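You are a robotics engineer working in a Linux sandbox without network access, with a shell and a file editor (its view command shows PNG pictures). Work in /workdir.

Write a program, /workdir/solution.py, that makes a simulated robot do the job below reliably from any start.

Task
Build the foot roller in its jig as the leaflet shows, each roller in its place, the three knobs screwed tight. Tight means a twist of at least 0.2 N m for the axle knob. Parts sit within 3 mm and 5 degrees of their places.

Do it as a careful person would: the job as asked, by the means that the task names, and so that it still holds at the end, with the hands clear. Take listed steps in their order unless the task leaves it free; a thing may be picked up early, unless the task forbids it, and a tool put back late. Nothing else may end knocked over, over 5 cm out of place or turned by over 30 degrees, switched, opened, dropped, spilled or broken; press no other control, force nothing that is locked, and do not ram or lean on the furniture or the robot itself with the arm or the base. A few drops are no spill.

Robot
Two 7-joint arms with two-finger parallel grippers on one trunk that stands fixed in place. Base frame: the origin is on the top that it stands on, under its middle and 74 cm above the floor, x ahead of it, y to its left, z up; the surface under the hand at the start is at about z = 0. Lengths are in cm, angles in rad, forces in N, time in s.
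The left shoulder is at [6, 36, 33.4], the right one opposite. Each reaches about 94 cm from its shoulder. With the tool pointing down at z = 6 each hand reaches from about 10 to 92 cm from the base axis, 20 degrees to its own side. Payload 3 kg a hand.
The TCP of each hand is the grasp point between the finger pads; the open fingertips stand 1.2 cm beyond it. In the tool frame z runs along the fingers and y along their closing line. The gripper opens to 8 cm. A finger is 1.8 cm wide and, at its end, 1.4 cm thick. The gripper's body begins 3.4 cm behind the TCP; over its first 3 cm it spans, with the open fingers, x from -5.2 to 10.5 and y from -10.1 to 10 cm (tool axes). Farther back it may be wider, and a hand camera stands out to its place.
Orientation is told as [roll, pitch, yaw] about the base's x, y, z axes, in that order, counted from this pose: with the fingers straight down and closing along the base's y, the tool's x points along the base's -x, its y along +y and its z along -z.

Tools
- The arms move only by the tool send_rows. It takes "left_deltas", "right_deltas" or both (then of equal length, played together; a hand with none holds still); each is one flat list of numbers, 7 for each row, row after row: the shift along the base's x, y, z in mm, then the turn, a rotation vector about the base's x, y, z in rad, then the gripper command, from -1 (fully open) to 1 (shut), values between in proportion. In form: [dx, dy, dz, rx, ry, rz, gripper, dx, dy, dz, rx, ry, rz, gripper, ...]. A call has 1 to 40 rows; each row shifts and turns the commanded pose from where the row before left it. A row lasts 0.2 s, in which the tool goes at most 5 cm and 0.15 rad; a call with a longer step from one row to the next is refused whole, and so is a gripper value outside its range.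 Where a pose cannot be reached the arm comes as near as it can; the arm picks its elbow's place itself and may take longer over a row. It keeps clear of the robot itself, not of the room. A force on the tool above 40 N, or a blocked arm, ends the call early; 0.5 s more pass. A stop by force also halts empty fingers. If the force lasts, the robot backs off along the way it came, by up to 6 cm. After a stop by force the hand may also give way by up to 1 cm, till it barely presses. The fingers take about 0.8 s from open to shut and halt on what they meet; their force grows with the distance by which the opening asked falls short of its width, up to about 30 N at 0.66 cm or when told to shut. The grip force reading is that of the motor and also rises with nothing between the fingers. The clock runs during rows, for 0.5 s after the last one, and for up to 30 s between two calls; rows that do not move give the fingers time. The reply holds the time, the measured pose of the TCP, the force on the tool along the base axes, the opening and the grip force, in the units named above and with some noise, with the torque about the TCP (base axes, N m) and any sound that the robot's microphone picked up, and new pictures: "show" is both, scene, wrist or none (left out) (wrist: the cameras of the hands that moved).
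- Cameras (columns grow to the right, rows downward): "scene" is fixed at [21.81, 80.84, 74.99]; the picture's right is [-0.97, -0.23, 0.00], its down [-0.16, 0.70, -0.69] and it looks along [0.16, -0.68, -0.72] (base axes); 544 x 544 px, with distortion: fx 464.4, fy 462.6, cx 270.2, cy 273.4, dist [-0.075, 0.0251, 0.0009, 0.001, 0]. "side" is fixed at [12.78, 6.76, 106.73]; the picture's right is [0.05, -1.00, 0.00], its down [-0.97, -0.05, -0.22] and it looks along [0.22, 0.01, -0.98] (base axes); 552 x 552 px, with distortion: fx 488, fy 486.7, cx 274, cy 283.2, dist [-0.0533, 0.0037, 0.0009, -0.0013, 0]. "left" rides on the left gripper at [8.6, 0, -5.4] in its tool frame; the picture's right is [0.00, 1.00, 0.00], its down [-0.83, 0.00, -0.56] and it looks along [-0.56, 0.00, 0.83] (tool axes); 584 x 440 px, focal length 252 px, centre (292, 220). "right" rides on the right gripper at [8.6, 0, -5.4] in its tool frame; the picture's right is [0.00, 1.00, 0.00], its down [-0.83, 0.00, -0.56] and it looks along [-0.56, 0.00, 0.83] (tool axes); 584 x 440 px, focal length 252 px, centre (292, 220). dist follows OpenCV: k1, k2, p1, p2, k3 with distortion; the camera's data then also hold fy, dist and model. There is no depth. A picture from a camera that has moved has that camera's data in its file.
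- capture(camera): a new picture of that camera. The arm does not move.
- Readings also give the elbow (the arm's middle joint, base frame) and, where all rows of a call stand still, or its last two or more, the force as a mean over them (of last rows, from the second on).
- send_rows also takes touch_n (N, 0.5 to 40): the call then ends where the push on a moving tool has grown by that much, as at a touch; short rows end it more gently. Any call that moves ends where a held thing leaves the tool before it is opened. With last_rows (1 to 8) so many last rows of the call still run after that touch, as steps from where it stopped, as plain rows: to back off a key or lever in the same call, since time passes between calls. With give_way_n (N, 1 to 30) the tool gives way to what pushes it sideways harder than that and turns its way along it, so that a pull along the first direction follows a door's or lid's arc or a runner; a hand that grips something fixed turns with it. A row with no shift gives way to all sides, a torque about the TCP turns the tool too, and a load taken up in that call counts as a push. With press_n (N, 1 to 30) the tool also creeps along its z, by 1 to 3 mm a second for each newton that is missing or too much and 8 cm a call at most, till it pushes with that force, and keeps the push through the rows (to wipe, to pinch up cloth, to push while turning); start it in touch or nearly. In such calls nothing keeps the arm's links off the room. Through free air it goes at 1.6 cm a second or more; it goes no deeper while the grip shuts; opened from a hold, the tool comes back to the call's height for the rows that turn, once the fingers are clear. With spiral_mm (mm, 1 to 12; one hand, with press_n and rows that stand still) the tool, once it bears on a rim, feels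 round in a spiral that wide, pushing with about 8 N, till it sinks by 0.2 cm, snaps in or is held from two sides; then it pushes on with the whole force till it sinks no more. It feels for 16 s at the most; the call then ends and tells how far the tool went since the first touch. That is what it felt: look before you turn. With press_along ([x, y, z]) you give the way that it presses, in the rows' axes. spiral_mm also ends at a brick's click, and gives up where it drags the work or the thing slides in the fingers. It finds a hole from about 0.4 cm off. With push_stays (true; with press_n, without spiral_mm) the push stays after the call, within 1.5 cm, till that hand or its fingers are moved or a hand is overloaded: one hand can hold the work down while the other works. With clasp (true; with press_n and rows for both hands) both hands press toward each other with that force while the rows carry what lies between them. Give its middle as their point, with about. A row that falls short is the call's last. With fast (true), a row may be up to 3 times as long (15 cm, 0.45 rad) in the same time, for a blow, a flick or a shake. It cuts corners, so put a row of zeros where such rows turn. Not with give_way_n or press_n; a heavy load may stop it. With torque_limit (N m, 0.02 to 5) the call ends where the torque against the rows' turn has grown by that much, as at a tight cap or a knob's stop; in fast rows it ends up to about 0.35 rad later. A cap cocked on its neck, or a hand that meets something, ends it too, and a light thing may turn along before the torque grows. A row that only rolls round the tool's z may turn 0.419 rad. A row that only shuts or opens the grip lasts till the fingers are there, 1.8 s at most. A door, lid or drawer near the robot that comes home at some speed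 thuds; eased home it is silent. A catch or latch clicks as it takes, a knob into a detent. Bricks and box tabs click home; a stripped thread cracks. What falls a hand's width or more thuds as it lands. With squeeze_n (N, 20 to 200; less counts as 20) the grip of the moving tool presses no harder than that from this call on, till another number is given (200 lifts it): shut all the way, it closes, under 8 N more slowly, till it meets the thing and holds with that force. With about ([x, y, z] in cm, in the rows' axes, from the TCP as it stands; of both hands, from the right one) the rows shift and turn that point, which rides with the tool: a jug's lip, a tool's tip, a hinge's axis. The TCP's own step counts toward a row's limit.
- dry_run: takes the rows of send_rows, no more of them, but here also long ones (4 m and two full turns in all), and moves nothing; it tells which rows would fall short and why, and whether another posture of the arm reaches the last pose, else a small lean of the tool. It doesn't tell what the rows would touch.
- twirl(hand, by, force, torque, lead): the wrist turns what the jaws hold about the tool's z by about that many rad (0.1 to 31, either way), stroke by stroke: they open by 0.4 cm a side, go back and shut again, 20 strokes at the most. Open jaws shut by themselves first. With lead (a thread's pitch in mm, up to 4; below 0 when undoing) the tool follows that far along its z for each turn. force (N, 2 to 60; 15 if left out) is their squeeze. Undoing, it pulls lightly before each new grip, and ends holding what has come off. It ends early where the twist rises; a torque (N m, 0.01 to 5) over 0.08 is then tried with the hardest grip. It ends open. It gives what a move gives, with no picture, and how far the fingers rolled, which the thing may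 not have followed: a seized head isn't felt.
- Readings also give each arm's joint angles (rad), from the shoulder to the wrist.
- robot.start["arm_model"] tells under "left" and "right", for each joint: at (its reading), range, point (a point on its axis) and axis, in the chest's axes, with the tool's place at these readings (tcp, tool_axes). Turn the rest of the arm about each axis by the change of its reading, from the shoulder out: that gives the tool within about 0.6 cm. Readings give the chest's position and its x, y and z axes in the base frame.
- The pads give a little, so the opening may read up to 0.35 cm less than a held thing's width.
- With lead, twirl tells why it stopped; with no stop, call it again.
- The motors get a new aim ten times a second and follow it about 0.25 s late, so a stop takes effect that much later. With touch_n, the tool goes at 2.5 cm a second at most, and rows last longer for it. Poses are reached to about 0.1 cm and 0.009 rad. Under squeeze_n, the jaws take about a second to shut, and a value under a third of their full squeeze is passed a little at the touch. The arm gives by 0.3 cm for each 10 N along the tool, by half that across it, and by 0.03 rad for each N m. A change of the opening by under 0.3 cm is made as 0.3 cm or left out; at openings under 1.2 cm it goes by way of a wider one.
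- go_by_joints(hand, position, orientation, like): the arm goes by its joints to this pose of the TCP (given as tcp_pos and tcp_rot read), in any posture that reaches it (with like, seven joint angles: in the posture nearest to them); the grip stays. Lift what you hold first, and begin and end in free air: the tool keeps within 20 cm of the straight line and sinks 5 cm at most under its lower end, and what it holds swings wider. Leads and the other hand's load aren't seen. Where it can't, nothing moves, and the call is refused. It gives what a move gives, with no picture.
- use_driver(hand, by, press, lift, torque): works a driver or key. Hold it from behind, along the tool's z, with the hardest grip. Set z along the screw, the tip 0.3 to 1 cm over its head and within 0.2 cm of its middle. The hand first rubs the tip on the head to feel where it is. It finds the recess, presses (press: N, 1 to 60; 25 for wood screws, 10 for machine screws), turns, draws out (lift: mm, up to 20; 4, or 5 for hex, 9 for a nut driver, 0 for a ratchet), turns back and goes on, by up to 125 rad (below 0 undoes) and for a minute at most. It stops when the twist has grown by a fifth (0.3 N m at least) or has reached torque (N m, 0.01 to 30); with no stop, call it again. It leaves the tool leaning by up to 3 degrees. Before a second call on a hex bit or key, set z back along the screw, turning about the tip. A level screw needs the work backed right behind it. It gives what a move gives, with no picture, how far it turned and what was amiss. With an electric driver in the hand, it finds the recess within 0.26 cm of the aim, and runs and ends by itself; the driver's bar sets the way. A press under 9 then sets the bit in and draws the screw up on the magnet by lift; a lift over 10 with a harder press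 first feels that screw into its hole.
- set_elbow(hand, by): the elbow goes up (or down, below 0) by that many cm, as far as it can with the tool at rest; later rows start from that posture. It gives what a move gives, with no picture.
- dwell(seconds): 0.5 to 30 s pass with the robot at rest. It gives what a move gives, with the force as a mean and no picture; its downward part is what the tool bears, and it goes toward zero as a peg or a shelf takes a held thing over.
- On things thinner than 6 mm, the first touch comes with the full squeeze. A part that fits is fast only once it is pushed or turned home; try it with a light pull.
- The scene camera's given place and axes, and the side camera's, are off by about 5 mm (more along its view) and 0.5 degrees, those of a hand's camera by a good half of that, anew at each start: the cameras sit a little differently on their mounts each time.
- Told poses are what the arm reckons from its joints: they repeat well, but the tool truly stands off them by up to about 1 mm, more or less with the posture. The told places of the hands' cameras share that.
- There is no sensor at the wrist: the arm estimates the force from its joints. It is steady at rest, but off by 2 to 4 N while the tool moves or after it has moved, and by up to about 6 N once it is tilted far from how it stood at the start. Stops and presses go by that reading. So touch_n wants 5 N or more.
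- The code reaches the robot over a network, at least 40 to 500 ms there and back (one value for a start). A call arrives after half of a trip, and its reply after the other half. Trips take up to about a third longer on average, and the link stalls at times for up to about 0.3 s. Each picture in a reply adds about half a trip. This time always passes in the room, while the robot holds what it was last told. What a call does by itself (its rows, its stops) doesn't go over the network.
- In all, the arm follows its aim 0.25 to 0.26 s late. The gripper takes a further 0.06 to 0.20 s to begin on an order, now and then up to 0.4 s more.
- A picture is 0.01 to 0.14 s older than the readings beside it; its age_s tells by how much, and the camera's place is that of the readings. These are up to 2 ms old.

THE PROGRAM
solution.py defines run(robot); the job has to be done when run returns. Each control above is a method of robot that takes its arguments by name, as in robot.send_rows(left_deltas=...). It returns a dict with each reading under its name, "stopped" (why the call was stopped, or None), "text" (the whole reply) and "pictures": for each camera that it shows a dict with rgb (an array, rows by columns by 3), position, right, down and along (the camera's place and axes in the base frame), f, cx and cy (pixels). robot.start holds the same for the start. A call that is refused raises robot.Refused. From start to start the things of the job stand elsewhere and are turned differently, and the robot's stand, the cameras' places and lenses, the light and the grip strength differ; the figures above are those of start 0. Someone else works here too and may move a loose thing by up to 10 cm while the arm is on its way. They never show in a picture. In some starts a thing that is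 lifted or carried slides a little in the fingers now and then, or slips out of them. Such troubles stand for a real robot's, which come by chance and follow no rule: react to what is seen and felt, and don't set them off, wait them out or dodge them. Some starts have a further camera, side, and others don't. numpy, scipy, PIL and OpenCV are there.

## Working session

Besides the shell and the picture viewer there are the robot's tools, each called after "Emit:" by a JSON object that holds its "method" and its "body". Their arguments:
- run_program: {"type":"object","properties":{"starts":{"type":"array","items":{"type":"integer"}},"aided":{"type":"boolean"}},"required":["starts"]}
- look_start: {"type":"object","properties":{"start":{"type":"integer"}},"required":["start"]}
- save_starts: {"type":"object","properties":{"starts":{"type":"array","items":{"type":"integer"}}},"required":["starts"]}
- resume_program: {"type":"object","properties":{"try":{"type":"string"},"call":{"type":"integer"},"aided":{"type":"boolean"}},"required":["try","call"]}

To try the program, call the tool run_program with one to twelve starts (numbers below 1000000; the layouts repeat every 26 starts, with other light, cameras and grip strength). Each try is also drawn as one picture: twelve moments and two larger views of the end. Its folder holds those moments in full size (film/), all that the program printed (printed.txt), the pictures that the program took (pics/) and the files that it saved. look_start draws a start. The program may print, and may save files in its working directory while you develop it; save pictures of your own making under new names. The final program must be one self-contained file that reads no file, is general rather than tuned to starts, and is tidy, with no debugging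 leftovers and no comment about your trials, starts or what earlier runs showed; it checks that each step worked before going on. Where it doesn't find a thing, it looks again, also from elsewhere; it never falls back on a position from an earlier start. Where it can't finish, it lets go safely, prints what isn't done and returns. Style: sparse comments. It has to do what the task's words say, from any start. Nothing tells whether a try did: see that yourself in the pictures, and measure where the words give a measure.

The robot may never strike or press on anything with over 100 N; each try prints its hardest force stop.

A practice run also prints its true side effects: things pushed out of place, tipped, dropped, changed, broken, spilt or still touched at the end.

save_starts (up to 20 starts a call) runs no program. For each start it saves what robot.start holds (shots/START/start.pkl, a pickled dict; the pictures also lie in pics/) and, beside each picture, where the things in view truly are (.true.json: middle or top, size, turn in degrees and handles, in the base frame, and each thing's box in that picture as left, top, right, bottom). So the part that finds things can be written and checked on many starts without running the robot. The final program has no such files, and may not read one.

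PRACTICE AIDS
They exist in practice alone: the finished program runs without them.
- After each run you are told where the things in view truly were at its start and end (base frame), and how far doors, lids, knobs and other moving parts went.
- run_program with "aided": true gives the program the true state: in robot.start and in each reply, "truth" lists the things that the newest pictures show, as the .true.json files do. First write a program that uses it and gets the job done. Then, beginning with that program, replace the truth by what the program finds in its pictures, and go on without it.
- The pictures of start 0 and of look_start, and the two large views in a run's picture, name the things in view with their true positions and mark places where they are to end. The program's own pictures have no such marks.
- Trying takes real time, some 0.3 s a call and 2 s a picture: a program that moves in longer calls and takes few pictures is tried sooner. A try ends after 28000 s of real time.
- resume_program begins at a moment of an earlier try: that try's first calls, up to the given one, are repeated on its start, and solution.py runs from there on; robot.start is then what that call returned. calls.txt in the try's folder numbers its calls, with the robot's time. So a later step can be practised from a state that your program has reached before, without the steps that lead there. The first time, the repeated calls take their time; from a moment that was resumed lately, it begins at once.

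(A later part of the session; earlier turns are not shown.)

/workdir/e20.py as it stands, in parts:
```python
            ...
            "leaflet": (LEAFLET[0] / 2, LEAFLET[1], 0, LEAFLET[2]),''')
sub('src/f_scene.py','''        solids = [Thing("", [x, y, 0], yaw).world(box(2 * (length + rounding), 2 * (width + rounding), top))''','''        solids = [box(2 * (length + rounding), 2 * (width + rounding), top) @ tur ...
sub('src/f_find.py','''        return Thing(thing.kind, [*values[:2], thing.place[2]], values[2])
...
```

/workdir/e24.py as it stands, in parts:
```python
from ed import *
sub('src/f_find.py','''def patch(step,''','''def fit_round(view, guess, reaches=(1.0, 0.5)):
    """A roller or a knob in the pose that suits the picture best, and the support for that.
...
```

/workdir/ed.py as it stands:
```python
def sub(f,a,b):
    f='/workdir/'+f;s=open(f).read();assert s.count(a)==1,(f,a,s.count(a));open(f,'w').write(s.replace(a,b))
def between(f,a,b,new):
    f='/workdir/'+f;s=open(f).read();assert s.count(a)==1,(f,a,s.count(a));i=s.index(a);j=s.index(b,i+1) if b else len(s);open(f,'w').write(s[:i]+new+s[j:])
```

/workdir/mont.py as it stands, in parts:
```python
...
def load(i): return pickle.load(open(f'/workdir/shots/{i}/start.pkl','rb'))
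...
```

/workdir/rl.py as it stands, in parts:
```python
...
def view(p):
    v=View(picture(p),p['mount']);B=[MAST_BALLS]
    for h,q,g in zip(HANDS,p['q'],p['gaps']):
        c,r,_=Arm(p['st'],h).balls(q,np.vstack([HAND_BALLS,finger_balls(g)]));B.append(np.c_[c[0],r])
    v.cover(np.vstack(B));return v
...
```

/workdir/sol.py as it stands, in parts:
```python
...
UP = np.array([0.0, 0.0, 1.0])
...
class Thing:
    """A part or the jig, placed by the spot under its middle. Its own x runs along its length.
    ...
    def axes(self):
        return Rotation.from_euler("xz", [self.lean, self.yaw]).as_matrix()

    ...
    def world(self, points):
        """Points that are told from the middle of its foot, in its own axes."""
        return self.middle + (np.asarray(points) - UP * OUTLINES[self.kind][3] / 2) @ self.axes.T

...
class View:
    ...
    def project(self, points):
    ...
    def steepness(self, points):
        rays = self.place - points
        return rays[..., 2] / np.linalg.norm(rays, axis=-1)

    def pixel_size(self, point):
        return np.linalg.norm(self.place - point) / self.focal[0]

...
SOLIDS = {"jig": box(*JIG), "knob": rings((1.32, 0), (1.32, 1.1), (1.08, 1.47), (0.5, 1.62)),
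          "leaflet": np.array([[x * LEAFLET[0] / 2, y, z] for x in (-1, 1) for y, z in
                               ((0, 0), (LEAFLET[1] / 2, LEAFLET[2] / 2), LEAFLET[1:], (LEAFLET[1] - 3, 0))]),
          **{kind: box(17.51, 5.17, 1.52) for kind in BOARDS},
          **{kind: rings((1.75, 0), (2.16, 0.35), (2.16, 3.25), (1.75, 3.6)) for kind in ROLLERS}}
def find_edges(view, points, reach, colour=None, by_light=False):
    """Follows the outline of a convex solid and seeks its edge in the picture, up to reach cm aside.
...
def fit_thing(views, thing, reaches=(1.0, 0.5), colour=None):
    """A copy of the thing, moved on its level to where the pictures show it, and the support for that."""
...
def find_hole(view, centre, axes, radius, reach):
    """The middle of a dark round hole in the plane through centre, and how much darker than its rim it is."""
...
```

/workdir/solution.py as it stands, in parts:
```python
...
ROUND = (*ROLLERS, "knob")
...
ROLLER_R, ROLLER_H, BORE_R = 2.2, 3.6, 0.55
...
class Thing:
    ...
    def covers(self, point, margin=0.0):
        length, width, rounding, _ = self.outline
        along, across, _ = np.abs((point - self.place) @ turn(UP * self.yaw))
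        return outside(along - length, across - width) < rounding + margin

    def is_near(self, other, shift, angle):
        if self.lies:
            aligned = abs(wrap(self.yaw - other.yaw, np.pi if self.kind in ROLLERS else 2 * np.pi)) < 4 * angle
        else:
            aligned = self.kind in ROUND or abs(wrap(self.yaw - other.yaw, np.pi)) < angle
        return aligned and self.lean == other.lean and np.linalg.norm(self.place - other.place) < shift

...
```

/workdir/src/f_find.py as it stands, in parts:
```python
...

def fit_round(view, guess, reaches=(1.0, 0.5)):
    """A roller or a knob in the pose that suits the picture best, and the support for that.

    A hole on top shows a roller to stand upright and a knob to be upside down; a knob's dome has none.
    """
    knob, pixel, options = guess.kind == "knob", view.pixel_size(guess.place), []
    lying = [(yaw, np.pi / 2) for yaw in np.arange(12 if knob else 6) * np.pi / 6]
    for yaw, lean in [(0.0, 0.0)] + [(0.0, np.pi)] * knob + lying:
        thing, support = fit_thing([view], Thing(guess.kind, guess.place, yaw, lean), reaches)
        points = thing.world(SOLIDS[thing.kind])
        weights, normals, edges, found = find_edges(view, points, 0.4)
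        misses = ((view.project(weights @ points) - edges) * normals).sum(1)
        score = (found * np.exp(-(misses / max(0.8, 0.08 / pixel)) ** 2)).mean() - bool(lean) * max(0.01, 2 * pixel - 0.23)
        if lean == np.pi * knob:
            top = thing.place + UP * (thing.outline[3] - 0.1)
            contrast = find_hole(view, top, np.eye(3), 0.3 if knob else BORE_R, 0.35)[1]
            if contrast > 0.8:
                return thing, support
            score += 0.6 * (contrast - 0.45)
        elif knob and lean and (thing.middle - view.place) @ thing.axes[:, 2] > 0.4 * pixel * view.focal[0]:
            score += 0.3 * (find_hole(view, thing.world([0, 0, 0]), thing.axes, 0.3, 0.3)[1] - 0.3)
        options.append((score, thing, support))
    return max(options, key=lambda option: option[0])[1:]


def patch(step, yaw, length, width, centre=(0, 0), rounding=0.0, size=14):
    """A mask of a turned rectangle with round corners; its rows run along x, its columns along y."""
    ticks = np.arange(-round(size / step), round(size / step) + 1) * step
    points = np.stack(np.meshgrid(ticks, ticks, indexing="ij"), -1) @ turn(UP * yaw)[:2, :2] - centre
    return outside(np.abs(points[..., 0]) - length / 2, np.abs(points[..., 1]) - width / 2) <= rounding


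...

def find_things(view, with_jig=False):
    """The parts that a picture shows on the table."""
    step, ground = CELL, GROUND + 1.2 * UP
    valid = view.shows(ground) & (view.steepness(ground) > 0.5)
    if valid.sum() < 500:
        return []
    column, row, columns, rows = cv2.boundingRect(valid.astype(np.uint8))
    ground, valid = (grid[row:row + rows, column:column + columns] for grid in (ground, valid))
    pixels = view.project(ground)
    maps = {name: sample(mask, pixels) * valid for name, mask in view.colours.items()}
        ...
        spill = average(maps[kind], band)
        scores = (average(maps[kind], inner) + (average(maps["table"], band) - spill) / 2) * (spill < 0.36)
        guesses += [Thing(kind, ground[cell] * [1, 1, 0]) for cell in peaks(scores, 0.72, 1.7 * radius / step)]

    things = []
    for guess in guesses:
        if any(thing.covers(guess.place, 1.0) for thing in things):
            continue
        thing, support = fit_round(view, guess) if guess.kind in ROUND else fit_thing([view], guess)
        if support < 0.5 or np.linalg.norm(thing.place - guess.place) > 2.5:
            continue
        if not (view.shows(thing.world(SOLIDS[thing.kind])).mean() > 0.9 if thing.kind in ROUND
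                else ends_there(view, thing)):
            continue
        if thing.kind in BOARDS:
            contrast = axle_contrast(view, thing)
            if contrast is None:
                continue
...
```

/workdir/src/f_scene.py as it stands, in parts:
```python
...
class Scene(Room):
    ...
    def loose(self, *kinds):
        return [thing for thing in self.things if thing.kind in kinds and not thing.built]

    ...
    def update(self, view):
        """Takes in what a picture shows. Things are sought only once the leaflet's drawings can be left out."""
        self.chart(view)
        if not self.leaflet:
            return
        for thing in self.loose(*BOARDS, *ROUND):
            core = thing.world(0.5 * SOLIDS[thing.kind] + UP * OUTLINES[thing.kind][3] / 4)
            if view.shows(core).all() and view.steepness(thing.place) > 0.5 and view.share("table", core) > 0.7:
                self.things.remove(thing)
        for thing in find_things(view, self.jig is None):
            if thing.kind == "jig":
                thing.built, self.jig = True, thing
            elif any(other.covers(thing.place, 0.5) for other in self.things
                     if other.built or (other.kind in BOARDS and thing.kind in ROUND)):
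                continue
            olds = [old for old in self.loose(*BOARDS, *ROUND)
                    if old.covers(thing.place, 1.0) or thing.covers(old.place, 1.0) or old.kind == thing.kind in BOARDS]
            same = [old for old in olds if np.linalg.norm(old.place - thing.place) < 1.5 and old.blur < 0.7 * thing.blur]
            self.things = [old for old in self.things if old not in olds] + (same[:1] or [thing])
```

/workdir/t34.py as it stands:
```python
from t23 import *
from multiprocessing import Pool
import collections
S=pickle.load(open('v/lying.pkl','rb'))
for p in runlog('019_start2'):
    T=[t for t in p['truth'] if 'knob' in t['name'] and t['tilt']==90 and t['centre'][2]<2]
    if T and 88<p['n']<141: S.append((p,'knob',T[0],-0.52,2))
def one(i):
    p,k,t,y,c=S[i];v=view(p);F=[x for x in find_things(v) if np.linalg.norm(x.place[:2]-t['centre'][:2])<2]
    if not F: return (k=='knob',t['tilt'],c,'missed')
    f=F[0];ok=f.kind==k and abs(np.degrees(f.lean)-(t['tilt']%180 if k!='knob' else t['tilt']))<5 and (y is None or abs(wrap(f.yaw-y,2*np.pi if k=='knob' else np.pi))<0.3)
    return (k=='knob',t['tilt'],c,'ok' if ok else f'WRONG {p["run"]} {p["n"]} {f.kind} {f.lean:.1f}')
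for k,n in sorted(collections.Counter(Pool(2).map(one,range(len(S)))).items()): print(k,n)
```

```bash
cd /workdir && cat t35.py; cat exp3.py; cat ed.py; cat lg.sh; cat dev.py; cat rl.py
```

```text
from t23 import *
from multiprocessing import Pool
import collections,re
def collect(run):
    out=[];yaws={}
    res=[(float(m[1]),float(m[2]),float(m[0])) for m in re.findall(r'RESULT knob@.*lean1.6 yaw(\S+) \[(\S+), (\S+), 1.3\] 90',open(f'runs/{run}/out.txt').read())]
    for p in runlog(run):
        v=None
        for t in p['truth']:
            if 'knob' not in t['name'] or t['centre'][2]>2 or t['tilt']%90: continue
            v=v or view(p);c=np.array(t['centre'])
            if not v.shows(Thing('knob',c*[1,1,0]).world(SOLIDS['knob']),8).all() or v.steepness(c)<0.5 or v.pixel_size(c)>0.17: continue
            y=[a for x,yy,a in res if abs(x-c[0])+abs(yy-c[1])<0.4]
            if t['tilt']==90 and not y: continue
            M=v.project(c);out.append(({k:b for k,b in p.items() if k!='truth'},t,y[0] if t['tilt']==90 else None))
    return out
def one(s):
    p,t,y=s;v=view(p);g=np.array([*t['centre'][:2],0])+[0.2,-0.2,0];f,sup=fit_round(v,Thing('knob',g))
    ok=abs(np.degrees(f.lean)-t['tilt'])<5 and (y is None or abs(wrap(f.yaw-y))<0.4)
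    return ok,f.lean,v.pixel_size(g),v.steepness(g),sup
if __name__=='__main__':
    S=sum(Pool(2).map(collect,['017_start0','017_start6','017_start12','019_start2','019_start7','019_start15','020_start7','020_start15','016_start3','016_start9','016_start18']),[])
    pickle.dump(S,open('v/knobs.pkl','wb'));R=Pool(2).map(one,S)
    C=collections.Counter((s[1]['tilt'],'near' if r[2]<0.085 else 'mid' if r[2]<0.125 else 'far',r[0]) for s,r in zip(S,R));print(sorted(C.items()))
    bad=[(s,r) for s,r in zip(S,R) if not r[0] and r[2]<0.135];bad=bad[::max(1,len(bad)//18)][:18]
    print([(s[0]['run'][4:],s[1]['tilt'],round(r[1],1),round(r[2],2),round(r[3],2)) for s,r in bad])
    ims=[crop(s[0],s[1],gain=0.7,n=80) for s,r in bad];ims+=[ims[0]*0]*(-len(ims)%6)
    cv2.imwrite('v/a.png',np.vstack([np.hstack(ims[k:k+6]) for k in range(0,len(ims),6)]))


TARGET=[None]
_release=Hold.release
def release(self):
    if TARGET[0] is None: return _release(self)
    x,y,z=self.axes[:,2];upright=np.arctan2(x,-z);o=[]
    if abs(y)>0.7: return 3.0,0.0,np.pi/2
    for q in ((1,-1) if not self.thing.lean else (2,)):
        ideal=wrap(upright+q*np.pi/2);t=np.clip(ideal,*TILT_RANGE[self.thing.kind]);o.append((6*(ideal-t)**2,t,np.pi if self.thing.lean else np.pi/2))
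    return min(o)
Hold.release=release
_aside=Job.set_aside
def aside(J,hand):
    _aside(J,hand);th=J.scene.things[-1];J.look(hand)
    t=min((t for t in J.robot.truth if th.kind in t['name']),key=lambda t:np.linalg.norm(np.array(t['centre'])-th.middle))
    print('RESULT',brief(th),t['centre'],t['tilt']);J.last=t
Job.set_aside=aside
def work(J):
    J.attempt(J.survey)
    for k in range(3):
        first=J.scene.loose('knob')
        mine=lambda:[min(J.scene.loose('knob'),key=lambda t:np.linalg.norm(t.middle-J.last['centre']))]
        J.last=dict(centre=first[0].middle,tilt=0)
        def spoil():
            TARGET[0]=1
            for _ in range(6):
                if J.last['tilt']>170: break
                c=J.choose(mine())
                if c and J.take(*c): J.set_aside(c[0])
        def mend():
            TARGET[0]=None;print('MEND')
            for _ in range(14):
                if J.last['tilt']<10: break
                c=J.choose(mine())
                if not c: print('NO CHOICE',brief(mine()[0]));break
                if J.take(*c): J.set_aside(c[0])
        J.attempt(spoil);J.attempt(mend)
Job.work=work
def sub(f,a,b):
    f='/workdir/'+f;s=open(f).read();assert s.count(a)==1,(f,a,s.count(a));open(f,'w').write(s.replace(a,b))
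def between(f,a,b,new):
    f='/workdir/'+f;s=open(f).read();assert s.count(a)==1,(f,a,s.count(a));i=s.index(a);j=s.index(b,i+1) if b else len(s);open(f,'w').write(s[:i]+new+s[j:])
f=/workdir/runs/$1_start$2/out.txt
echo "== $2"; sed -e 's/stopped in row [0-9]* ([a-z]* hand): the force on the tool changed.*/touch/' -e 's/[a-z]* joints allow a turn about the tool.s z of: \[[^]]*\]//' -e 's/ cpu[0-9]*//' -e 's/ F\[[^]]*\]//' -e 's/send_rows //' $f | cut -c1-${3:-200}


# ---- development logging
import sys,os,time,pickle,functools,traceback
np.set_printoptions(precision=2,suppress=True,linewidth=200)
class Spy:
    def __init__(s,robot):
        s.r=robot;s.start=robot.start;s.Refused=robot.Refused;s.n=0;s.t=0;s.truth=robot.start.get('truth');s.pics=[];s.job=None;s.tag='';s.shares=[];s.calls=[];s.leaf=None
    def __getattr__(s,name):
        f=getattr(s.r,name)
        def call(**k):
            s.n+=1
            try: r=f(**k)
            except s.Refused as e:
                print(f'  #{s.n} REFUSED {name} {str(e)[:40]}',np.array(k.get('position',0)),k.get('hand'));raise
            s.t=r.get('t',s.t)
            if r.get('truth'): s.truth=r['truth']
            s.calls.append((s.n,name,s.tag,k,{a:b for a,b in r.items() if a not in('pictures','truth')},[h.aim for h in s.job.hands]))
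            for t in r.get('truth') or ():
                if 'leaflet' in t['name']:
                    if s.leaf and t['centre']!=s.leaf: print(f'  #{s.n} LEAFLET MOVED',s.leaf,t['centre'])
                    s.leaf=t['centre']
            if name=='go_by_joints' and np.abs(np.array(r[k['hand']+'_joint angles'])-k['like']).max()>0.3: print(f'  #{s.n} POSTURE',np.array(r[k['hand']+'_joint angles']),np.array(k['like']))
            if name=='dry_run':
                if 'short' in r['text']: print(f'  #{s.n} DRY',r['text'][-170:])
                return r
            opts={a:b for a,b in k.items() if a in('touch_n','press_n','spiral_mm','by')}
            if name=='capture':
                h=[h for h in s.job.hands if h.name==k['camera']][0]
                s.pics.append(dict(n=s.n,tag=s.tag,hand=h.name,place=h.place,axes=h.axes,gap=h.gap,mount=h.mount,q=[x.q for x in s.job.hands],gaps=[x.gap for x in s.job.hands],hold=h.hold and (h.hold.thing.kind,h.hold.place,h.hold.axes),truth=r.get('truth'),jig=h.jig and (h.jig.place,h.jig.yaw)))
                if h.hold and r.get('truth'):
                    c=h.held_place()+(h.axes@h.hold.axes)[:,2]*(7.53 if h.hold.thing.kind=='axle board' else OUTLINES[h.hold.thing.kind][3]/2)
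                    t=min(r['truth'],key=lambda t:np.linalg.norm(np.array(t['centre'])-c))
                    print(f"  #{s.n} pic{len(s.pics)} inhand {t['name']} err(tool) {(np.array(t['centre'])-c)@h.axes} tilt {t['tilt']} yaw {t['yaw']} vs {np.degrees(np.arctan2(*(h.axes@h.hold.axes)[1::-1,0])):.1f}")
            elif r.get('stopped') or name=='twirl' or 'spiral_mm' in k:
                h=k.get('hand') or ('left' if 'left_deltas' in k else 'right')
                extra=' '.join(l for l in r['text'].split('\n') if not l.startswith(('left_','right_','t:','chest','truth')))[:260] if name=='twirl' or 'spiral_mm' in k else r['stopped'][:90]
                H=s.job.hands[HANDS.index(h)];foot=np.array(r[h+'_tcp_pos'])+(H.axes@H.hold.place if H.hold else 0)
                print(f"  #{s.n} {name} {opts} {foot} F{r[h+'_ft_force']} gap {r[h+'_finger_gap']} {extra}")
            return r
        return call
def brief(x):
    if isinstance(x,Hand): return x.name
    if isinstance(x,Thing): return f'{x.kind}@{x.place[:2]}'+(f' lean{x.lean:.1f} yaw{x.yaw:.2f}' if x.lean else '')
    if isinstance(x,Approach): return f'cost{x.cost:.1f} tilt{np.arccos(np.clip(-x.axes[2,2],-1,1)):.2f} yaw{yaw_of(x.axes):.1f}'
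    if isinstance(x,Step): return f'{x.kind},{x.axle},{x.height:.1f}'
    if isinstance(x,np.ndarray): return str(x)
    return str(x)[:70]
def traced(name):
    f=getattr(Job,name)
    @functools.wraps(f)
    def g(self,*a,**k):
        R=self.robot;old=R.tag;R.tag=name
        if name not in QUIET: print(f'#{R.n} t{R.t:.0f} cpu{time.process_time():.0f} pic{len(R.pics)} {name}',*map(brief,a))
        try: r=f(self,*a,**k)
        finally: R.tag=old
        if name=='take' and not r: print('  take -> False')
        if name=='calibrate': print('  mount',a[0].mount[:3]*10,np.degrees(a[0].mount[3:]),a[0].jig and (a[0].jig.place,round(np.degrees(a[0].jig.yaw),2)))
        if name=='presence': R.shares.append((a[1].kind[:3],-1 if r is None else round(float(r),2)))
        if name=='survey': print('  missing',self.missing(),len(self.scene.things))
        return r
    setattr(Job,name,g)
QUIET=('view_from','make_room','presence','thread_roller','seat_board','screw_knob')
for n_ in ('survey','calibrate','take','set_aside','make_room','fit','recover','view_from','presence','thread_roller','seat_board','screw_knob','stand_up','stop'):
    if hasattr(Job,n_): traced(n_)
_init=Job.__init__
def _init2(self,robot):
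    robot.job=self;_init(self,robot)
Job.__init__=_init2
_travel=Hand.travel
def _travel2(self,goal,then=(),polite=False):
    try: return _travel(self,goal,then,polite)
    except Slipped: raise
    except Trouble as e:
        R=self.robot;print(f'  #{R.n} travel failed: {e}',self.q,goal)
        raise
Hand.travel=_travel2
_run=run
def run(robot):
    sys.stdout=open('out.txt','w',1);spy=Spy(robot)
    try: _run(spy)
    except Exception: traceback.print_exc(file=sys.stdout)
    print('END',spy.n,spy.t,'cpu',time.process_time(),'low shares',[x for x in spy.shares if x[1]<0.9])
    pickle.dump(spy.calls,open('calls.pkl','wb'))
    pickle.dump((spy.pics,{k:v for k,v in robot.start.items() if k!='pictures'}),open('log.pkl','wb'))
from mont import *; from sol import *
np.set_printoptions(precision=2,suppress=True,linewidth=200)
def runlog(run):
    L=pickle.load(open(f'/workdir/runs/{run}/log.pkl','rb'));P,st=L[:2]
    F=sorted((f for f in glob.glob(f'/workdir/runs/{run}/pics/*.png') if not os.path.basename(f).startswith('000')),key=lambda f:int(os.path.basename(f).split('_')[0]))
    F=[f for f in F]
    assert len(F)==len(P),(run,len(F),len(P))
    for p,f in zip(P,F): p['file']=int(os.path.basename(f).split('_')[0]);p['run']=run;p['st']=st
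    return P
def picture(p): return pic(p['run'],p['file'],p['hand'])
def view(p):
    v=View(picture(p),p['mount']);B=[MAST_BALLS]
    for h,q,g in zip(HANDS,p['q'],p['gaps']):
        c,r,_=Arm(p['st'],h).balls(q,np.vstack([HAND_BALLS,finger_balls(g)]));B.append(np.c_[c[0],r])
    v.cover(np.vstack(B));return v
def true_held(p):
    c=p['place']+p['axes']@(p['hold'][1]+p['hold'][2][:,2]*(7.53 if p['hold'][0]=='axle board' else OUTLINES[p['hold'][0]][3]/2))
    t=min(p['truth'],key=lambda t:np.linalg.norm(np.array(t['centre'])-c));return (np.array(t['centre'])-c)@p['axes'],t
```

```bash
cd /workdir && cat > t36.py <<'E'
from t23 import *
from multiprocessing import Pool
import collections
def scores(view, guess, reaches=(1.0,0.5)):
    knob, pixel, options = True, view.pixel_size(guess.place), []
    lying = [(yaw, np.pi / 2) for yaw in np.arange(12) * np.pi / 6]
    for yaw, lean in [(0.0, 0.0),(0.0, np.pi)] + lying:
        thing, support = fit_thing([view], Thing(guess.kind, guess.place, yaw, lean), reaches)
        points = thing.world(SOLIDS[thing.kind])
        weights, normals, edges, found = find_edges(view, points, 0.4)
        misses = ((view.project(weights @ points) - edges) * normals).sum(1)
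        score = (found * np.exp(-(misses / max(0.8, 0.08 / pixel)) ** 2)).mean()
        hole=None
        if lean == np.pi:
            hole = find_hole(view, thing.place + UP * (thing.outline[3] - 0.1), np.eye(3), 0.3, 0.35)[1]
        elif lean and (thing.middle - view.place) @ thing.axes[:, 2] > 0.4 * pixel * view.focal[0]:
            hole = find_hole(view, thing.world([0, 0, 0]), thing.axes, 0.3, 0.3)[1]
        options.append((lean,thing.yaw,score,hole,thing.place))
    return options
def one(s):
    p,t,y=s;v=view(p);g=np.array([*t['centre'][:2],0])+[0.2,-0.2,0]
    return dict(run=p['run'],file=p['file'],tag=p['tag'],tilt=t['tilt'],yaw=y,c=t['centre'],pixel=v.pixel_size(g),steep=v.steepness(g),o=scores(v,Thing('knob',g)),down=-p['axes'][2,2],cam=v.place)
if __name__=='__main__':
    S=pickle.load(open('v/knobs.pkl','rb'));R=Pool(2).map(one,S);pickle.dump(R,open('v/knobscores.pkl','wb'))
E
time python3 t36.py
cat > t37.py <<'E'
import pickle,numpy as np,collections
R=pickle.load(open('v/knobscores.pkl','rb'))
for lo,hi in ((0.5,0.65),(0.65,0.75),(0.75,0.85),(0.85,0.9),(0.9,1.01)):
  for plo,phi in ((0,0.085),(0.085,0.125),(0.125,0.2)):
    out=''
    for tilt in (0,90):
        m=[]
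        for r in R:
            if r['tilt']==tilt and lo<=r['steep']<hi and plo<=r['pixel']<phi:
                up=r['o'][0][2];ly=max(o[2]+(0.3*(o[3]-0.3) if o[3] is not None else 0) for o in r['o'][2:])
                m.append(ly-up)
        out+=f' | tilt{tilt} n={len(m):3d} '+(str(np.round(np.percentile(m,[0,5,25,50,75,95,100]),2)) if m else '')
    print(lo,hi,plo,out)
E
python3 t37.py
```

```text
0.5 0.65 0  | tilt0 n=  5 [-0.51 -0.51 -0.49 -0.42 -0.35 -0.17 -0.12] | tilt90 n=  8 [0.25 0.26 0.27 0.3  0.31 0.45 0.52]
0.5 0.65 0.085  | tilt0 n=  6 [-0.51 -0.46 -0.29 -0.22 -0.17 -0.15 -0.14] | tilt90 n=  0 
0.5 0.65 0.125  | tilt0 n= 47 [-0.48 -0.33 -0.21 -0.17 -0.05  0.08  0.11] | tilt90 n=  0 
0.65 0.75 0  | tilt0 n=  3 [-0.36 -0.36 -0.34 -0.32 -0.22 -0.14 -0.12] | tilt90 n=  2 [0.19 0.19 0.21 0.23 0.25 0.26 0.27]
0.65 0.75 0.085  | tilt0 n= 41 [-0.35 -0.33 -0.18 -0.09 -0.02  0.05  0.09] | tilt90 n=  8 [-0.19 -0.15 -0.06  0.06  0.15  0.32  0.41]
0.65 0.75 0.125  | tilt0 n= 57 [-0.32 -0.28 -0.17 -0.09 -0.01  0.13  0.18] | tilt90 n=  4 [-0.16 -0.15 -0.12 -0.08  0.02  0.19  0.23]
0.75 0.85 0  | tilt0 n= 36 [-0.37 -0.35 -0.3  -0.26 -0.18 -0.08 -0.04] | tilt90 n=  6 [0.05 0.12 0.35 0.43 0.5  0.51 0.52]
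0.75 0.85 0.085  | tilt0 n= 60 [-0.32 -0.25 -0.18 -0.1  -0.05  0.07  0.23] | tilt90 n= 16 [-0.27 -0.16 -0.07 -0.03  0.08  0.28  0.33]
0.75 0.85 0.125  | tilt0 n= 92 [-0.28 -0.16 -0.09 -0.04  0.01  0.16  0.23] | tilt90 n=  6 [-0.03 -0.03 -0.02 -0.    0.02  0.06  0.07]
0.85 0.9 0  | tilt0 n=  5 [-0.25 -0.24 -0.21 -0.17 -0.13 -0.11 -0.11] | tilt90 n=  0 
0.85 0.9 0.085  | tilt0 n= 20 [-0.28 -0.26 -0.22 -0.19 -0.15 -0.08 -0.06] | tilt90 n=  5 [-0.02  0.03  0.23  0.27  0.33  0.35  0.35]
0.85 0.9 0.125  | tilt0 n= 39 [-0.36 -0.27 -0.16 -0.01  0.07  0.21  0.3 ] | tilt90 n=  1 [0.1 0.1 0.1 0.1 0.1 0.1 0.1]
0.9 1.01 0  | tilt0 n=  8 [-0.33 -0.33 -0.28 -0.22 -0.14  0.    0.06] | tilt90 n= 10 [0.17 0.2  0.32 0.4  0.48 0.63 0.64]
0.9 1.01 0.085  | tilt0 n= 79 [-0.33 -0.31 -0.26 -0.22 -0.16 -0.05  0.07] | tilt90 n= 21 [-0.06  0.02  0.13  0.24  0.31  0.39  0.5 ]
0.9 1.01 0.125  | tilt0 n= 46 [-0.47 -0.41 -0.31 -0.22 -0.19 -0.08  0.02] | tilt90 n=  2 [0.16 0.16 0.17 0.17 0.17 0.18 0.18]
real	0m44.294s
user	1m22.941s
sys	0m4.034s
```

```bash
cd /workdir && python3 - <<'E'
from ed import *
between('src/f_find.py','def fit_round(','def patch(','''def fit_round(view, guess, reaches=(1.0, 0.5)):
    """A roller or a knob in the pose that suits the picture best, and the support for that.

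    A hole on top shows a roller to stand upright and a knob to be upside down; a knob's dome has none.
    The guessed pose is favoured, the more the less the view can tell.
    """
    knob, pixel, options = guess.kind == "knob", view.pixel_size(guess.place), []
    vague = knob and pixel > (0.125 if view.steepness(guess.place) > 0.85 else 0.085)
    favour = 0.3 if vague else max(0.02, 2 * pixel - 0.23)
    lying = [(guess.yaw + k * np.pi / 6, np.pi / 2) for k in range(12 if knob else 6)]
    for yaw, lean in [(0.0, 0.0)] + [(0.0, np.pi)] * knob + lying:
        thing, support = fit_thing([view], Thing(guess.kind, guess.place, yaw, lean), reaches)
        points = thing.world(SOLIDS[thing.kind])
        weights, normals, edges, found = find_edges(view, points, 0.4)
        misses = ((view.project(weights @ points) - edges) * normals).sum(1)
        score = (found * np.exp(-(misses / max(0.8, 0.08 / pixel)) ** 2)).mean()
        if lean == np.pi * knob:
            top = thing.place + UP * (thing.outline[3] - 0.1)
            contrast = find_hole(view, top, np.eye(3), 0.3 if knob else BORE_R, 0.35)[1]
            if contrast > 0.8:
                return thing, support
            score += 0.6 * (contrast - 0.45)
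        elif knob and lean and (thing.middle - view.place) @ thing.axes[:, 2] > 0.4 * pixel * view.focal[0]:
            score += 0.3 * (find_hole(view, thing.world([0, 0, 0]), thing.axes, 0.3, 0.3)[1] - 0.3)
        options.append((score + favour * thing.is_near(guess, 5.0, 0.12), thing, support))
    return max(options, key=lambda option: option[0])[1:]


''')
sub('src/f_find.py','''def find_things(view, with_jig=False):
    """The parts that a picture shows on the table."""''','''def find_things(view, known=(), with_jig=False):
    """The parts that a picture shows on the table; those that are known are expected to lie as before."""''')
sub('src/f_find.py','''        thing, support = fit_round(view, guess) if guess.kind in ROUND else fit_thing([view], guess)
''','''        for old in known:
            if old.kind == guess.kind and old.covers(guess.place, 0.7):
                guess = Thing(old.kind, guess.place, old.yaw, old.lean)
        thing, support = fit_round(view, guess) if guess.kind in ROUND else fit_thing([view], guess)
''')
sub('src/f_scene.py','find_things(view, self.jig is None)','find_things(view, self.loose(*ROUND), self.jig is None)')
sub('src/f_scene.py','''            same = [old for old in olds if np.linalg.norm(old.place - thing.place) < 1.5 and old.blur < 0.7 * thing.blur]
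''','''            same = [old for old in olds
                    if np.linalg.norm(old.place - thing.place) < 1.5 and old.blur < 0.8 * thing.blur]
''')
E
sh mk.sh; cat mk.sh; cat exp3.py >> solution.py; grep -n "find_things" t34.py | head -3
```

```text
cd /workdir && cat src/*.py > sol.py && cat sol.py dev.py > solution.py && python -c "import solution" && (python -m pyflakes sol.py 2>/dev/null; true)
9:    p,k,t,y,c=S[i];v=view(p);F=[x for x in find_things(v) if np.linalg.norm(x.place[:2]-t['centre'][:2])<2]
```

Emit:
{"method": "run_program", "body": {"starts": [7,21], "aided": true}}

```text
start 7: the program ran to its end; ended at 787 s after 389 calls; force stops 0; side effects: none; picture: runs/021_start7/film.png
truly, at the start (base frame, cm): axle board middle [25.4, 38.7, 7.5], turned -69.0 degrees; side board middle [41.7, 39.3, 0.8], turned 64.0 degrees; fluted roller middle [47.4, 7.1, 1.8], turned -125.0 degrees; studded roller middle [26.3, 3.5, 1.8], turned -20.0 degrees; fluted roller middle [37.4, -20.9, 1.8], turned 105.0 degrees; studded roller middle [26.3, 14.6, 1.8], turned 5.0 degrees; ridged roller middle [51.9, -30.0, 1.8], turned 95.0 degrees; studded roller middle [49.4, -12.3, 1.8], turned -41.0 degrees; fluted roller middle [15.8, -19.8, 1.8], turned -110.0 degrees; studded roller middle [14.2, -8.7, 1.8], turned -20.0 degrees; fluted roller middle [42.5, -0.8, 1.8], turned -161.0 degrees; axle knob middle [19.8, 9.6, 0.9], turned -148.0 degrees; axle knob middle [19.7, 20.1, 0.9], turned 5.0 degrees; axle knob middle [27.4, 22.2, 0.9], turned 6.0 degrees; foot roller leaflet middle [63.5, 20.8, 13.3], turned -88.0 degrees
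truly, at the end (base frame, cm): axle board middle [25.4, 38.7, 7.5], turned -69.0 degrees; side board middle [41.7, 39.3, 0.8], turned 64.0 degrees; fluted roller middle [47.4, 7.1, 1.8], turned -125.0 degrees; studded roller middle [26.3, 3.5, 1.8], turned -20.0 degrees; fluted roller middle [37.4, -20.9, 1.8], turned 105.0 degrees; studded roller middle [26.3, 14.6, 1.8], turned 5.0 degrees; ridged roller middle [51.9, -30.0, 1.8], turned 95.0 degrees; studded roller middle [49.4, -12.3, 1.8], turned -41.0 degrees; fluted roller middle [15.8, -19.8, 1.8], turned -110.0 degrees; studded roller middle [14.2, -8.7, 1.8], turned -20.0 degrees; fluted roller middle [42.5, -0.8, 1.8], turned -161.0 degrees; axle knob middle [40.1, 67.8, 0.9], turned -19.0 degrees; axle knob middle [32.1, -6.2, 0.9], turned 48.0 degrees; axle knob middle [49.9, 56.0, 0.9], turned -98.0 degrees; foot roller leaflet middle [63.5, 20.8, 13.3], turned -88.0 degrees

start 21: the program ran to its end; ended at 603 s after 343 calls; force stops 0; side effects: none; picture: runs/021_start21/film.png
truly, at the start (base frame, cm): axle board middle [17.0, 14.6, 7.5], turned 4.0 degrees; side board middle [42.4, 20.7, 0.8], turned -87.0 degrees; fluted roller middle [46.9, -36.4, 1.8], turned 43.0 degrees; studded roller middle [7.6, -10.3, 1.8], turned -162.0 degrees; fluted roller middle [21.3, -18.8, 1.8], turned -18.0 degrees; studded roller middle [29.9, -22.0, 1.8], turned -93.0 degrees; ridged roller middle [14.3, -19.1, 1.8], turned 172.0 degrees; studded roller middle [20.9, -29.7, 1.8], turned -141.0 degrees; fluted roller middle [33.8, -31.5, 1.8], turned 41.0 degrees; studded roller middle [22.8, 5.5, 1.8], turned -153.0 degrees; fluted roller middle [24.1, -52.4, 1.8], turned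 55.0 degrees; axle knob middle [26.3, -4.7, 0.9], turned -45.0 degrees; axle knob middle [45.5, -22.1, 0.9], turned -77.0 degrees; axle knob middle [24.0, -37.4, 0.9], turned -8.0 degrees; foot roller leaflet middle [62.0, -9.0, 13.3], turned -90.0 degrees
truly, at the end (base frame, cm): axle board middle [17.0, 14.6, 7.5], turned 4.0 degrees; side board middle [42.4, 20.7, 0.8], turned -87.0 degrees; fluted roller middle [46.9, -36.4, 1.8], turned 43.0 degrees; studded roller middle [7.6, -10.3, 1.8], turned -162.0 degrees; fluted roller middle [21.3, -18.8, 1.8], turned -18.0 degrees; studded roller middle [29.9, -22.0, 1.8], turned -93.0 degrees; ridged roller middle [14.3, -19.1, 1.8], turned 172.0 degrees; studded roller middle [20.9, -29.7, 1.8], turned -141.0 degrees; fluted roller middle [33.8, -31.5, 1.8], turned 41.0 degrees; studded roller middle [22.8, 5.5, 1.8], turned -153.0 degrees; fluted roller middle [24.1, -52.4, 1.8], turned 55.0 degrees; axle knob middle [50.1, 40.1, 0.9], turned -8.0 degrees; axle knob middle [49.9, -53.8, 0.9], turned 50.0 degrees; axle knob middle [24.0, -37.4, 0.9], turned -8.0 degrees; foot roller leaflet middle [62.0, -9.0, 13.3], turned -90.0 degrees
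```

```bash
cd /workdir && for s in 7 21; do sh lg.sh 021 $s 130 | grep -v "touch$" | grep -v "^  mount\|calibrate\|inhand" | sed -e 's/^#[0-9]* //' -e 's/ pic[0-9]*//' | tail -75; done
```

```text
RESULT knob@[44. -8.] lean1.6 yaw-1.57 [42.1, -8.1, 0.9] 180
MEND
t138 take left knob@[44. -8.] lean1.6 yaw-1.57 cost21.8 tilt0.00 yaw0.0
  #70 POSTURE [ 0.03  0.01  0.27  1.95 -0.01  1.18 -1.28] [-0.5   0.02  0.8   1.96 -0.01  1.17 -1.28]
  take -> False
t154 take right knob@[42.24 -8.1 ] lean3.1 yaw-0.00 cost41.1 tilt0.60 yaw1.8
  take -> False
t173 take left knob@[42.33 -9.34] lean1.6 yaw5.46 cost14.8 tilt0.65 yaw-2.4
  #90 REFUSED go_by_joints it found no way there; nothing moved [ 31.05 -19.88  21.65] left
  #92 REFUSED go_by_joints it found no way there; nothing moved [ 31.05 -19.88  21.65] left
  #94 REFUSED go_by_joints it found no way there; nothing moved [ 31.05 -19.88  21.65] left
  #96 REFUSED go_by_joints it found no way there; nothing moved [ 31.05 -19.88  21.65] left
  take -> False
t193 take left knob@[42.09 -8.1 ] lean3.1 yaw-0.00 cost41.9 tilt0.60 yaw1.8
  take -> False
t222 take right knob@[42.74 -9.19] lean1.6 yaw1.32 cost20.8 tilt0.00 yaw2.9
  #111 POSTURE [ 0.15 -0.01 -0.45  1.7  -0.    1.45 -3.25] [ 0.5  -0.01 -0.8   1.69 -0.01  1.45 -3.25]
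  take -> False
t237 take left knob@[42.18 -8.1 ] lean3.1 yaw-0.00 cost42.5 tilt0.60 yaw3.1
  take -> False
t259 take right knob@[42.36 -8.1 ] lean3.1 yaw0.00 cost42.3 tilt0.60 yaw-3.1
  #130 POSTURE [-0.15 -0.    0.45  1.69  0.    1.46 -3.25] [ 0.3  -0.    0.    1.69 -0.    1.45 -3.25]
  take -> False
t286 take right knob@[43.44 -8.33] lean1.6 yaw0.48 cost17.2 tilt0.60 yaw2.1
  take -> False
t299 take left knob@[43.06 -9.13] lean1.6 yaw1.64 cost17.4 tilt0.60 yaw-3.1
  take -> False
t320 take right knob@[43.38 -8.29] lean1.6 yaw5.94 cost25.1 tilt0.00 yaw1.2
  take -> False
t334 take left knob@[42.15 -8.06] lean3.1 yaw-0.00 cost46.5 tilt0.90 yaw3.1
t358 set_aside left
RESULT knob@[26. -8.] lean1.6 yaw-1.57 [26.3, -8.5, 1.3] 90
t382 take right knob@[26. -8.] lean1.6 yaw-1.57 cost15.3 tilt0.65 yaw3.1
  take -> False
t394 take left knob@[26.51 -8.54] lean1.6 yaw1.48 cost6.5 tilt0.60 yaw3.1
  take -> False
t411 take right knob@[26.47 -8.56] lean1.6 yaw4.68 cost15.2 tilt0.65 yaw3.1
t437 set_aside right
RESULT knob@[32. -6.] [32.1, -6.2, 0.9] 0
t451 take right knob@[27.45 22.17] cost13.6 tilt0.60 yaw0.8
t474 set_aside right
RESULT knob@[ 60. -24.] lean1.6 yaw-2.62 [58.0, -20.6, 0.9] 180
MEND
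t498 take right knob@[ 60. -24.] lean1.6 yaw-2.62 cost10.8 tilt0.90 yaw2.1
  take -> False
t502 take right knob@[ 58.21 -20.95] cost0.1 tilt0.00 yaw0.3
  take -> False
t507 take right knob@[ 58.04 -20.66] lean3.1 yaw-0.00 cost40.3 tilt0.60 yaw1.6
  take -> False
t520 take right knob@[ 58.26 -21.87] lean1.6 yaw1.16 cost10.1 tilt0.45 yaw2.7
  take -> False
t526 take left knob@[ 58.25 -20.83] lean3.1 yaw0.00 cost40.4 tilt0.60 yaw-2.4
t555 set_aside left
RESULT knob@[46. 60.] lean1.6 yaw3.14 [46.4, 59.7, 1.3] 90
t583 take left knob@[46. 60.] lean1.6 yaw3.14 cost8.3 tilt0.45 yaw-1.6
t604 set_aside left
RESULT knob@[50. 56.] [49.9, 56.0, 0.9] 0
t624 take right knob@[19.91  9.68] cost10.2 tilt0.60 yaw-1.8
t651 set_aside right
RESULT knob@[ 60. -24.] lean1.6 yaw-2.62 [59.1, -23.1, 0.9] 180
MEND
t676 take right knob@[ 60. -24.] lean1.6 yaw-2.62 cost11.0 tilt0.90 yaw2.1
  take -> False
t681 take right knob@[ 58.97 -22.7 ] lean1.6 yaw-2.63 cost11.2 tilt0.65 yaw2.1
  take -> False
t686 take left knob@[ 59.17 -23.08] lean3.1 yaw0.00 cost38.8 tilt0.60 yaw-1.6
  take -> False
t709 take left knob@[ 59.26 -23.  ] lean3.1 yaw0.00 cost40.3 tilt0.60 yaw-2.1
t724 set_aside left
RESULT knob@[44. 64.] lean1.6 yaw2.62 [43.4, 64.0, 1.3] 90
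t752 take left knob@[44. 64.] lean1.6 yaw2.62 cost9.4 tilt0.45 yaw-2.1
t770 set_aside left
RESULT knob@[40. 68.] [40.1, 67.8, 0.9] 0
The foot roller is built and its three knobs are tight.
END 389 786.4 179.744717032 low shares []
== 21
t0 survey
  missing set() 15
t64 take left knob@[26.31 -4.64] cost28.2 tilt0.30 yaw-3.1
t88 set_aside left
RESULT knob@[50. 40.] lean1.6 yaw-0.52 [50.4, 39.5, 1.3] 90
t110 take left knob@[50. 40.] lean1.6 yaw-0.52 cost8.9 tilt0.60 yaw-2.1
t124 set_aside left
RESULT knob@[50. 40.] lean3.1 yaw-0.52 [50.0, 40.0, 0.9] 180
MEND
t139 take left knob@[50. 40.] lean3.1 yaw-0.52 cost37.3 tilt0.60 yaw-0.5
t157 set_aside left
RESULT knob@[50. 40.] lean1.6 yaw2.62 [49.8, 39.8, 1.3] 90
t179 take left knob@[50. 40.] lean1.6 yaw2.62 cost7.7 tilt0.45 yaw-2.1
t195 set_aside left
RESULT knob@[50. 40.] [49.9, 39.8, 0.9] 0
t210 take left knob@[ 45.45 -21.87] cost10.4 tilt0.90 yaw2.6
t227 set_aside left
RESULT knob@[54. 30.] lean1.6 yaw2.62 [53.5, 30.1, 1.3] 90
t252 take right knob@[54. 30.] lean1.6 yaw2.62 cost13.7 tilt0.45 yaw1.0
  take -> False
t261 take right knob@[53.47 30.3 ] lean1.6 yaw2.65 cost14.3 tilt0.45 yaw1.1
t277 set_aside right
RESULT knob@[ 50. -54.] lean3.1 yaw-2.62 [49.8, -53.7, 0.9] 180
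MEND
t290 take right knob@[ 50. -54.] lean3.1 yaw-2.62 cost37.3 tilt0.60 yaw0.3
t311 set_aside right
RESULT knob@[ 50. -54.] lean1.6 yaw0.52 [49.6, -53.9, 1.3] 90
t335 take right knob@[ 50. -54.] lean1.6 yaw0.52 cost10.8 tilt0.30 yaw2.1
t351 set_aside right
  #194 POSTURE [-0.15 -0.17 -0.05  2.77 -0.4   0.45 -1.84] [ 0.48 -0.36  0.    2.95 -1.24  1.03 -0.65]
  #194 go_by_joints {} [ 44.99 -43.48  17.09] gap 0.0 stopped (right hand): the held thing left the tool; the commanded pose is no
Trying again: the knob part slipped out of the fingers.
t356 recover the knob part slipped out of the fingers
MEND
t360 take right knob@[ 47.38 -44.76] lean3.1 yaw-0.00 cost37.0 tilt0.60 yaw0.8
t376 set_aside right
  #210 REFUSED go_by_joints it found no way there; nothing moved [ 37.64 -32.6   19.71] right
RESULT knob@[ 50. -54.] lean1.6 yaw0.53 [50.0, -53.8, 1.3] 90
t399 take right knob@[ 50. -54.] lean1.6 yaw0.53 cost10.8 tilt0.30 yaw2.1
  take -> False
t409 take right knob@[ 49.65 -53.  ] cost1.1 tilt0.00 yaw2.6
  take -> False
t412 take right knob@[ 50.08 -53.78] lean1.6 yaw0.52 cost16.0 tilt0.30 yaw2.1
t427 set_aside right
RESULT knob@[ 50. -54.] [49.9, -53.8, 0.9] 0
t441 take left knob@[49.87 40.06] cost6.7 tilt0.60 yaw-0.5
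t457 set_aside left
RESULT knob@[50. 40.] lean1.6 yaw-0.53 [50.3, 40.4, 1.3] 90
t479 take left knob@[50. 40.] lean1.6 yaw-0.53 cost8.9 tilt0.60 yaw-2.1
t494 set_aside left
RESULT knob@[50. 40.] lean3.1 yaw-0.52 [50.0, 40.0, 0.9] 180
MEND
t509 take left knob@[50. 40.] lean3.1 yaw-0.52 cost37.3 tilt0.60 yaw-0.5
  take -> False
t522 take left knob@[48.82 40.43] lean1.6 yaw5.26 cost12.1 tilt0.90 yaw-2.6
  take -> False
t533 take left knob@[49.93 40.04] lean3.1 yaw-0.00 cost39.4 tilt0.60 yaw-2.4
t549 set_aside left
RESULT knob@[50. 40.] lean1.6 yaw2.62 [50.0, 39.7, 1.3] 90
t572 take left knob@[50. 40.] lean1.6 yaw2.62 cost8.7 tilt0.45 yaw-2.1
t588 set_aside left
RESULT knob@[50. 40.] [50.1, 40.1, 0.9] 0
The foot roller is built and its three knobs are tight.
END 343 602.9 115.565666857 low shares []
```

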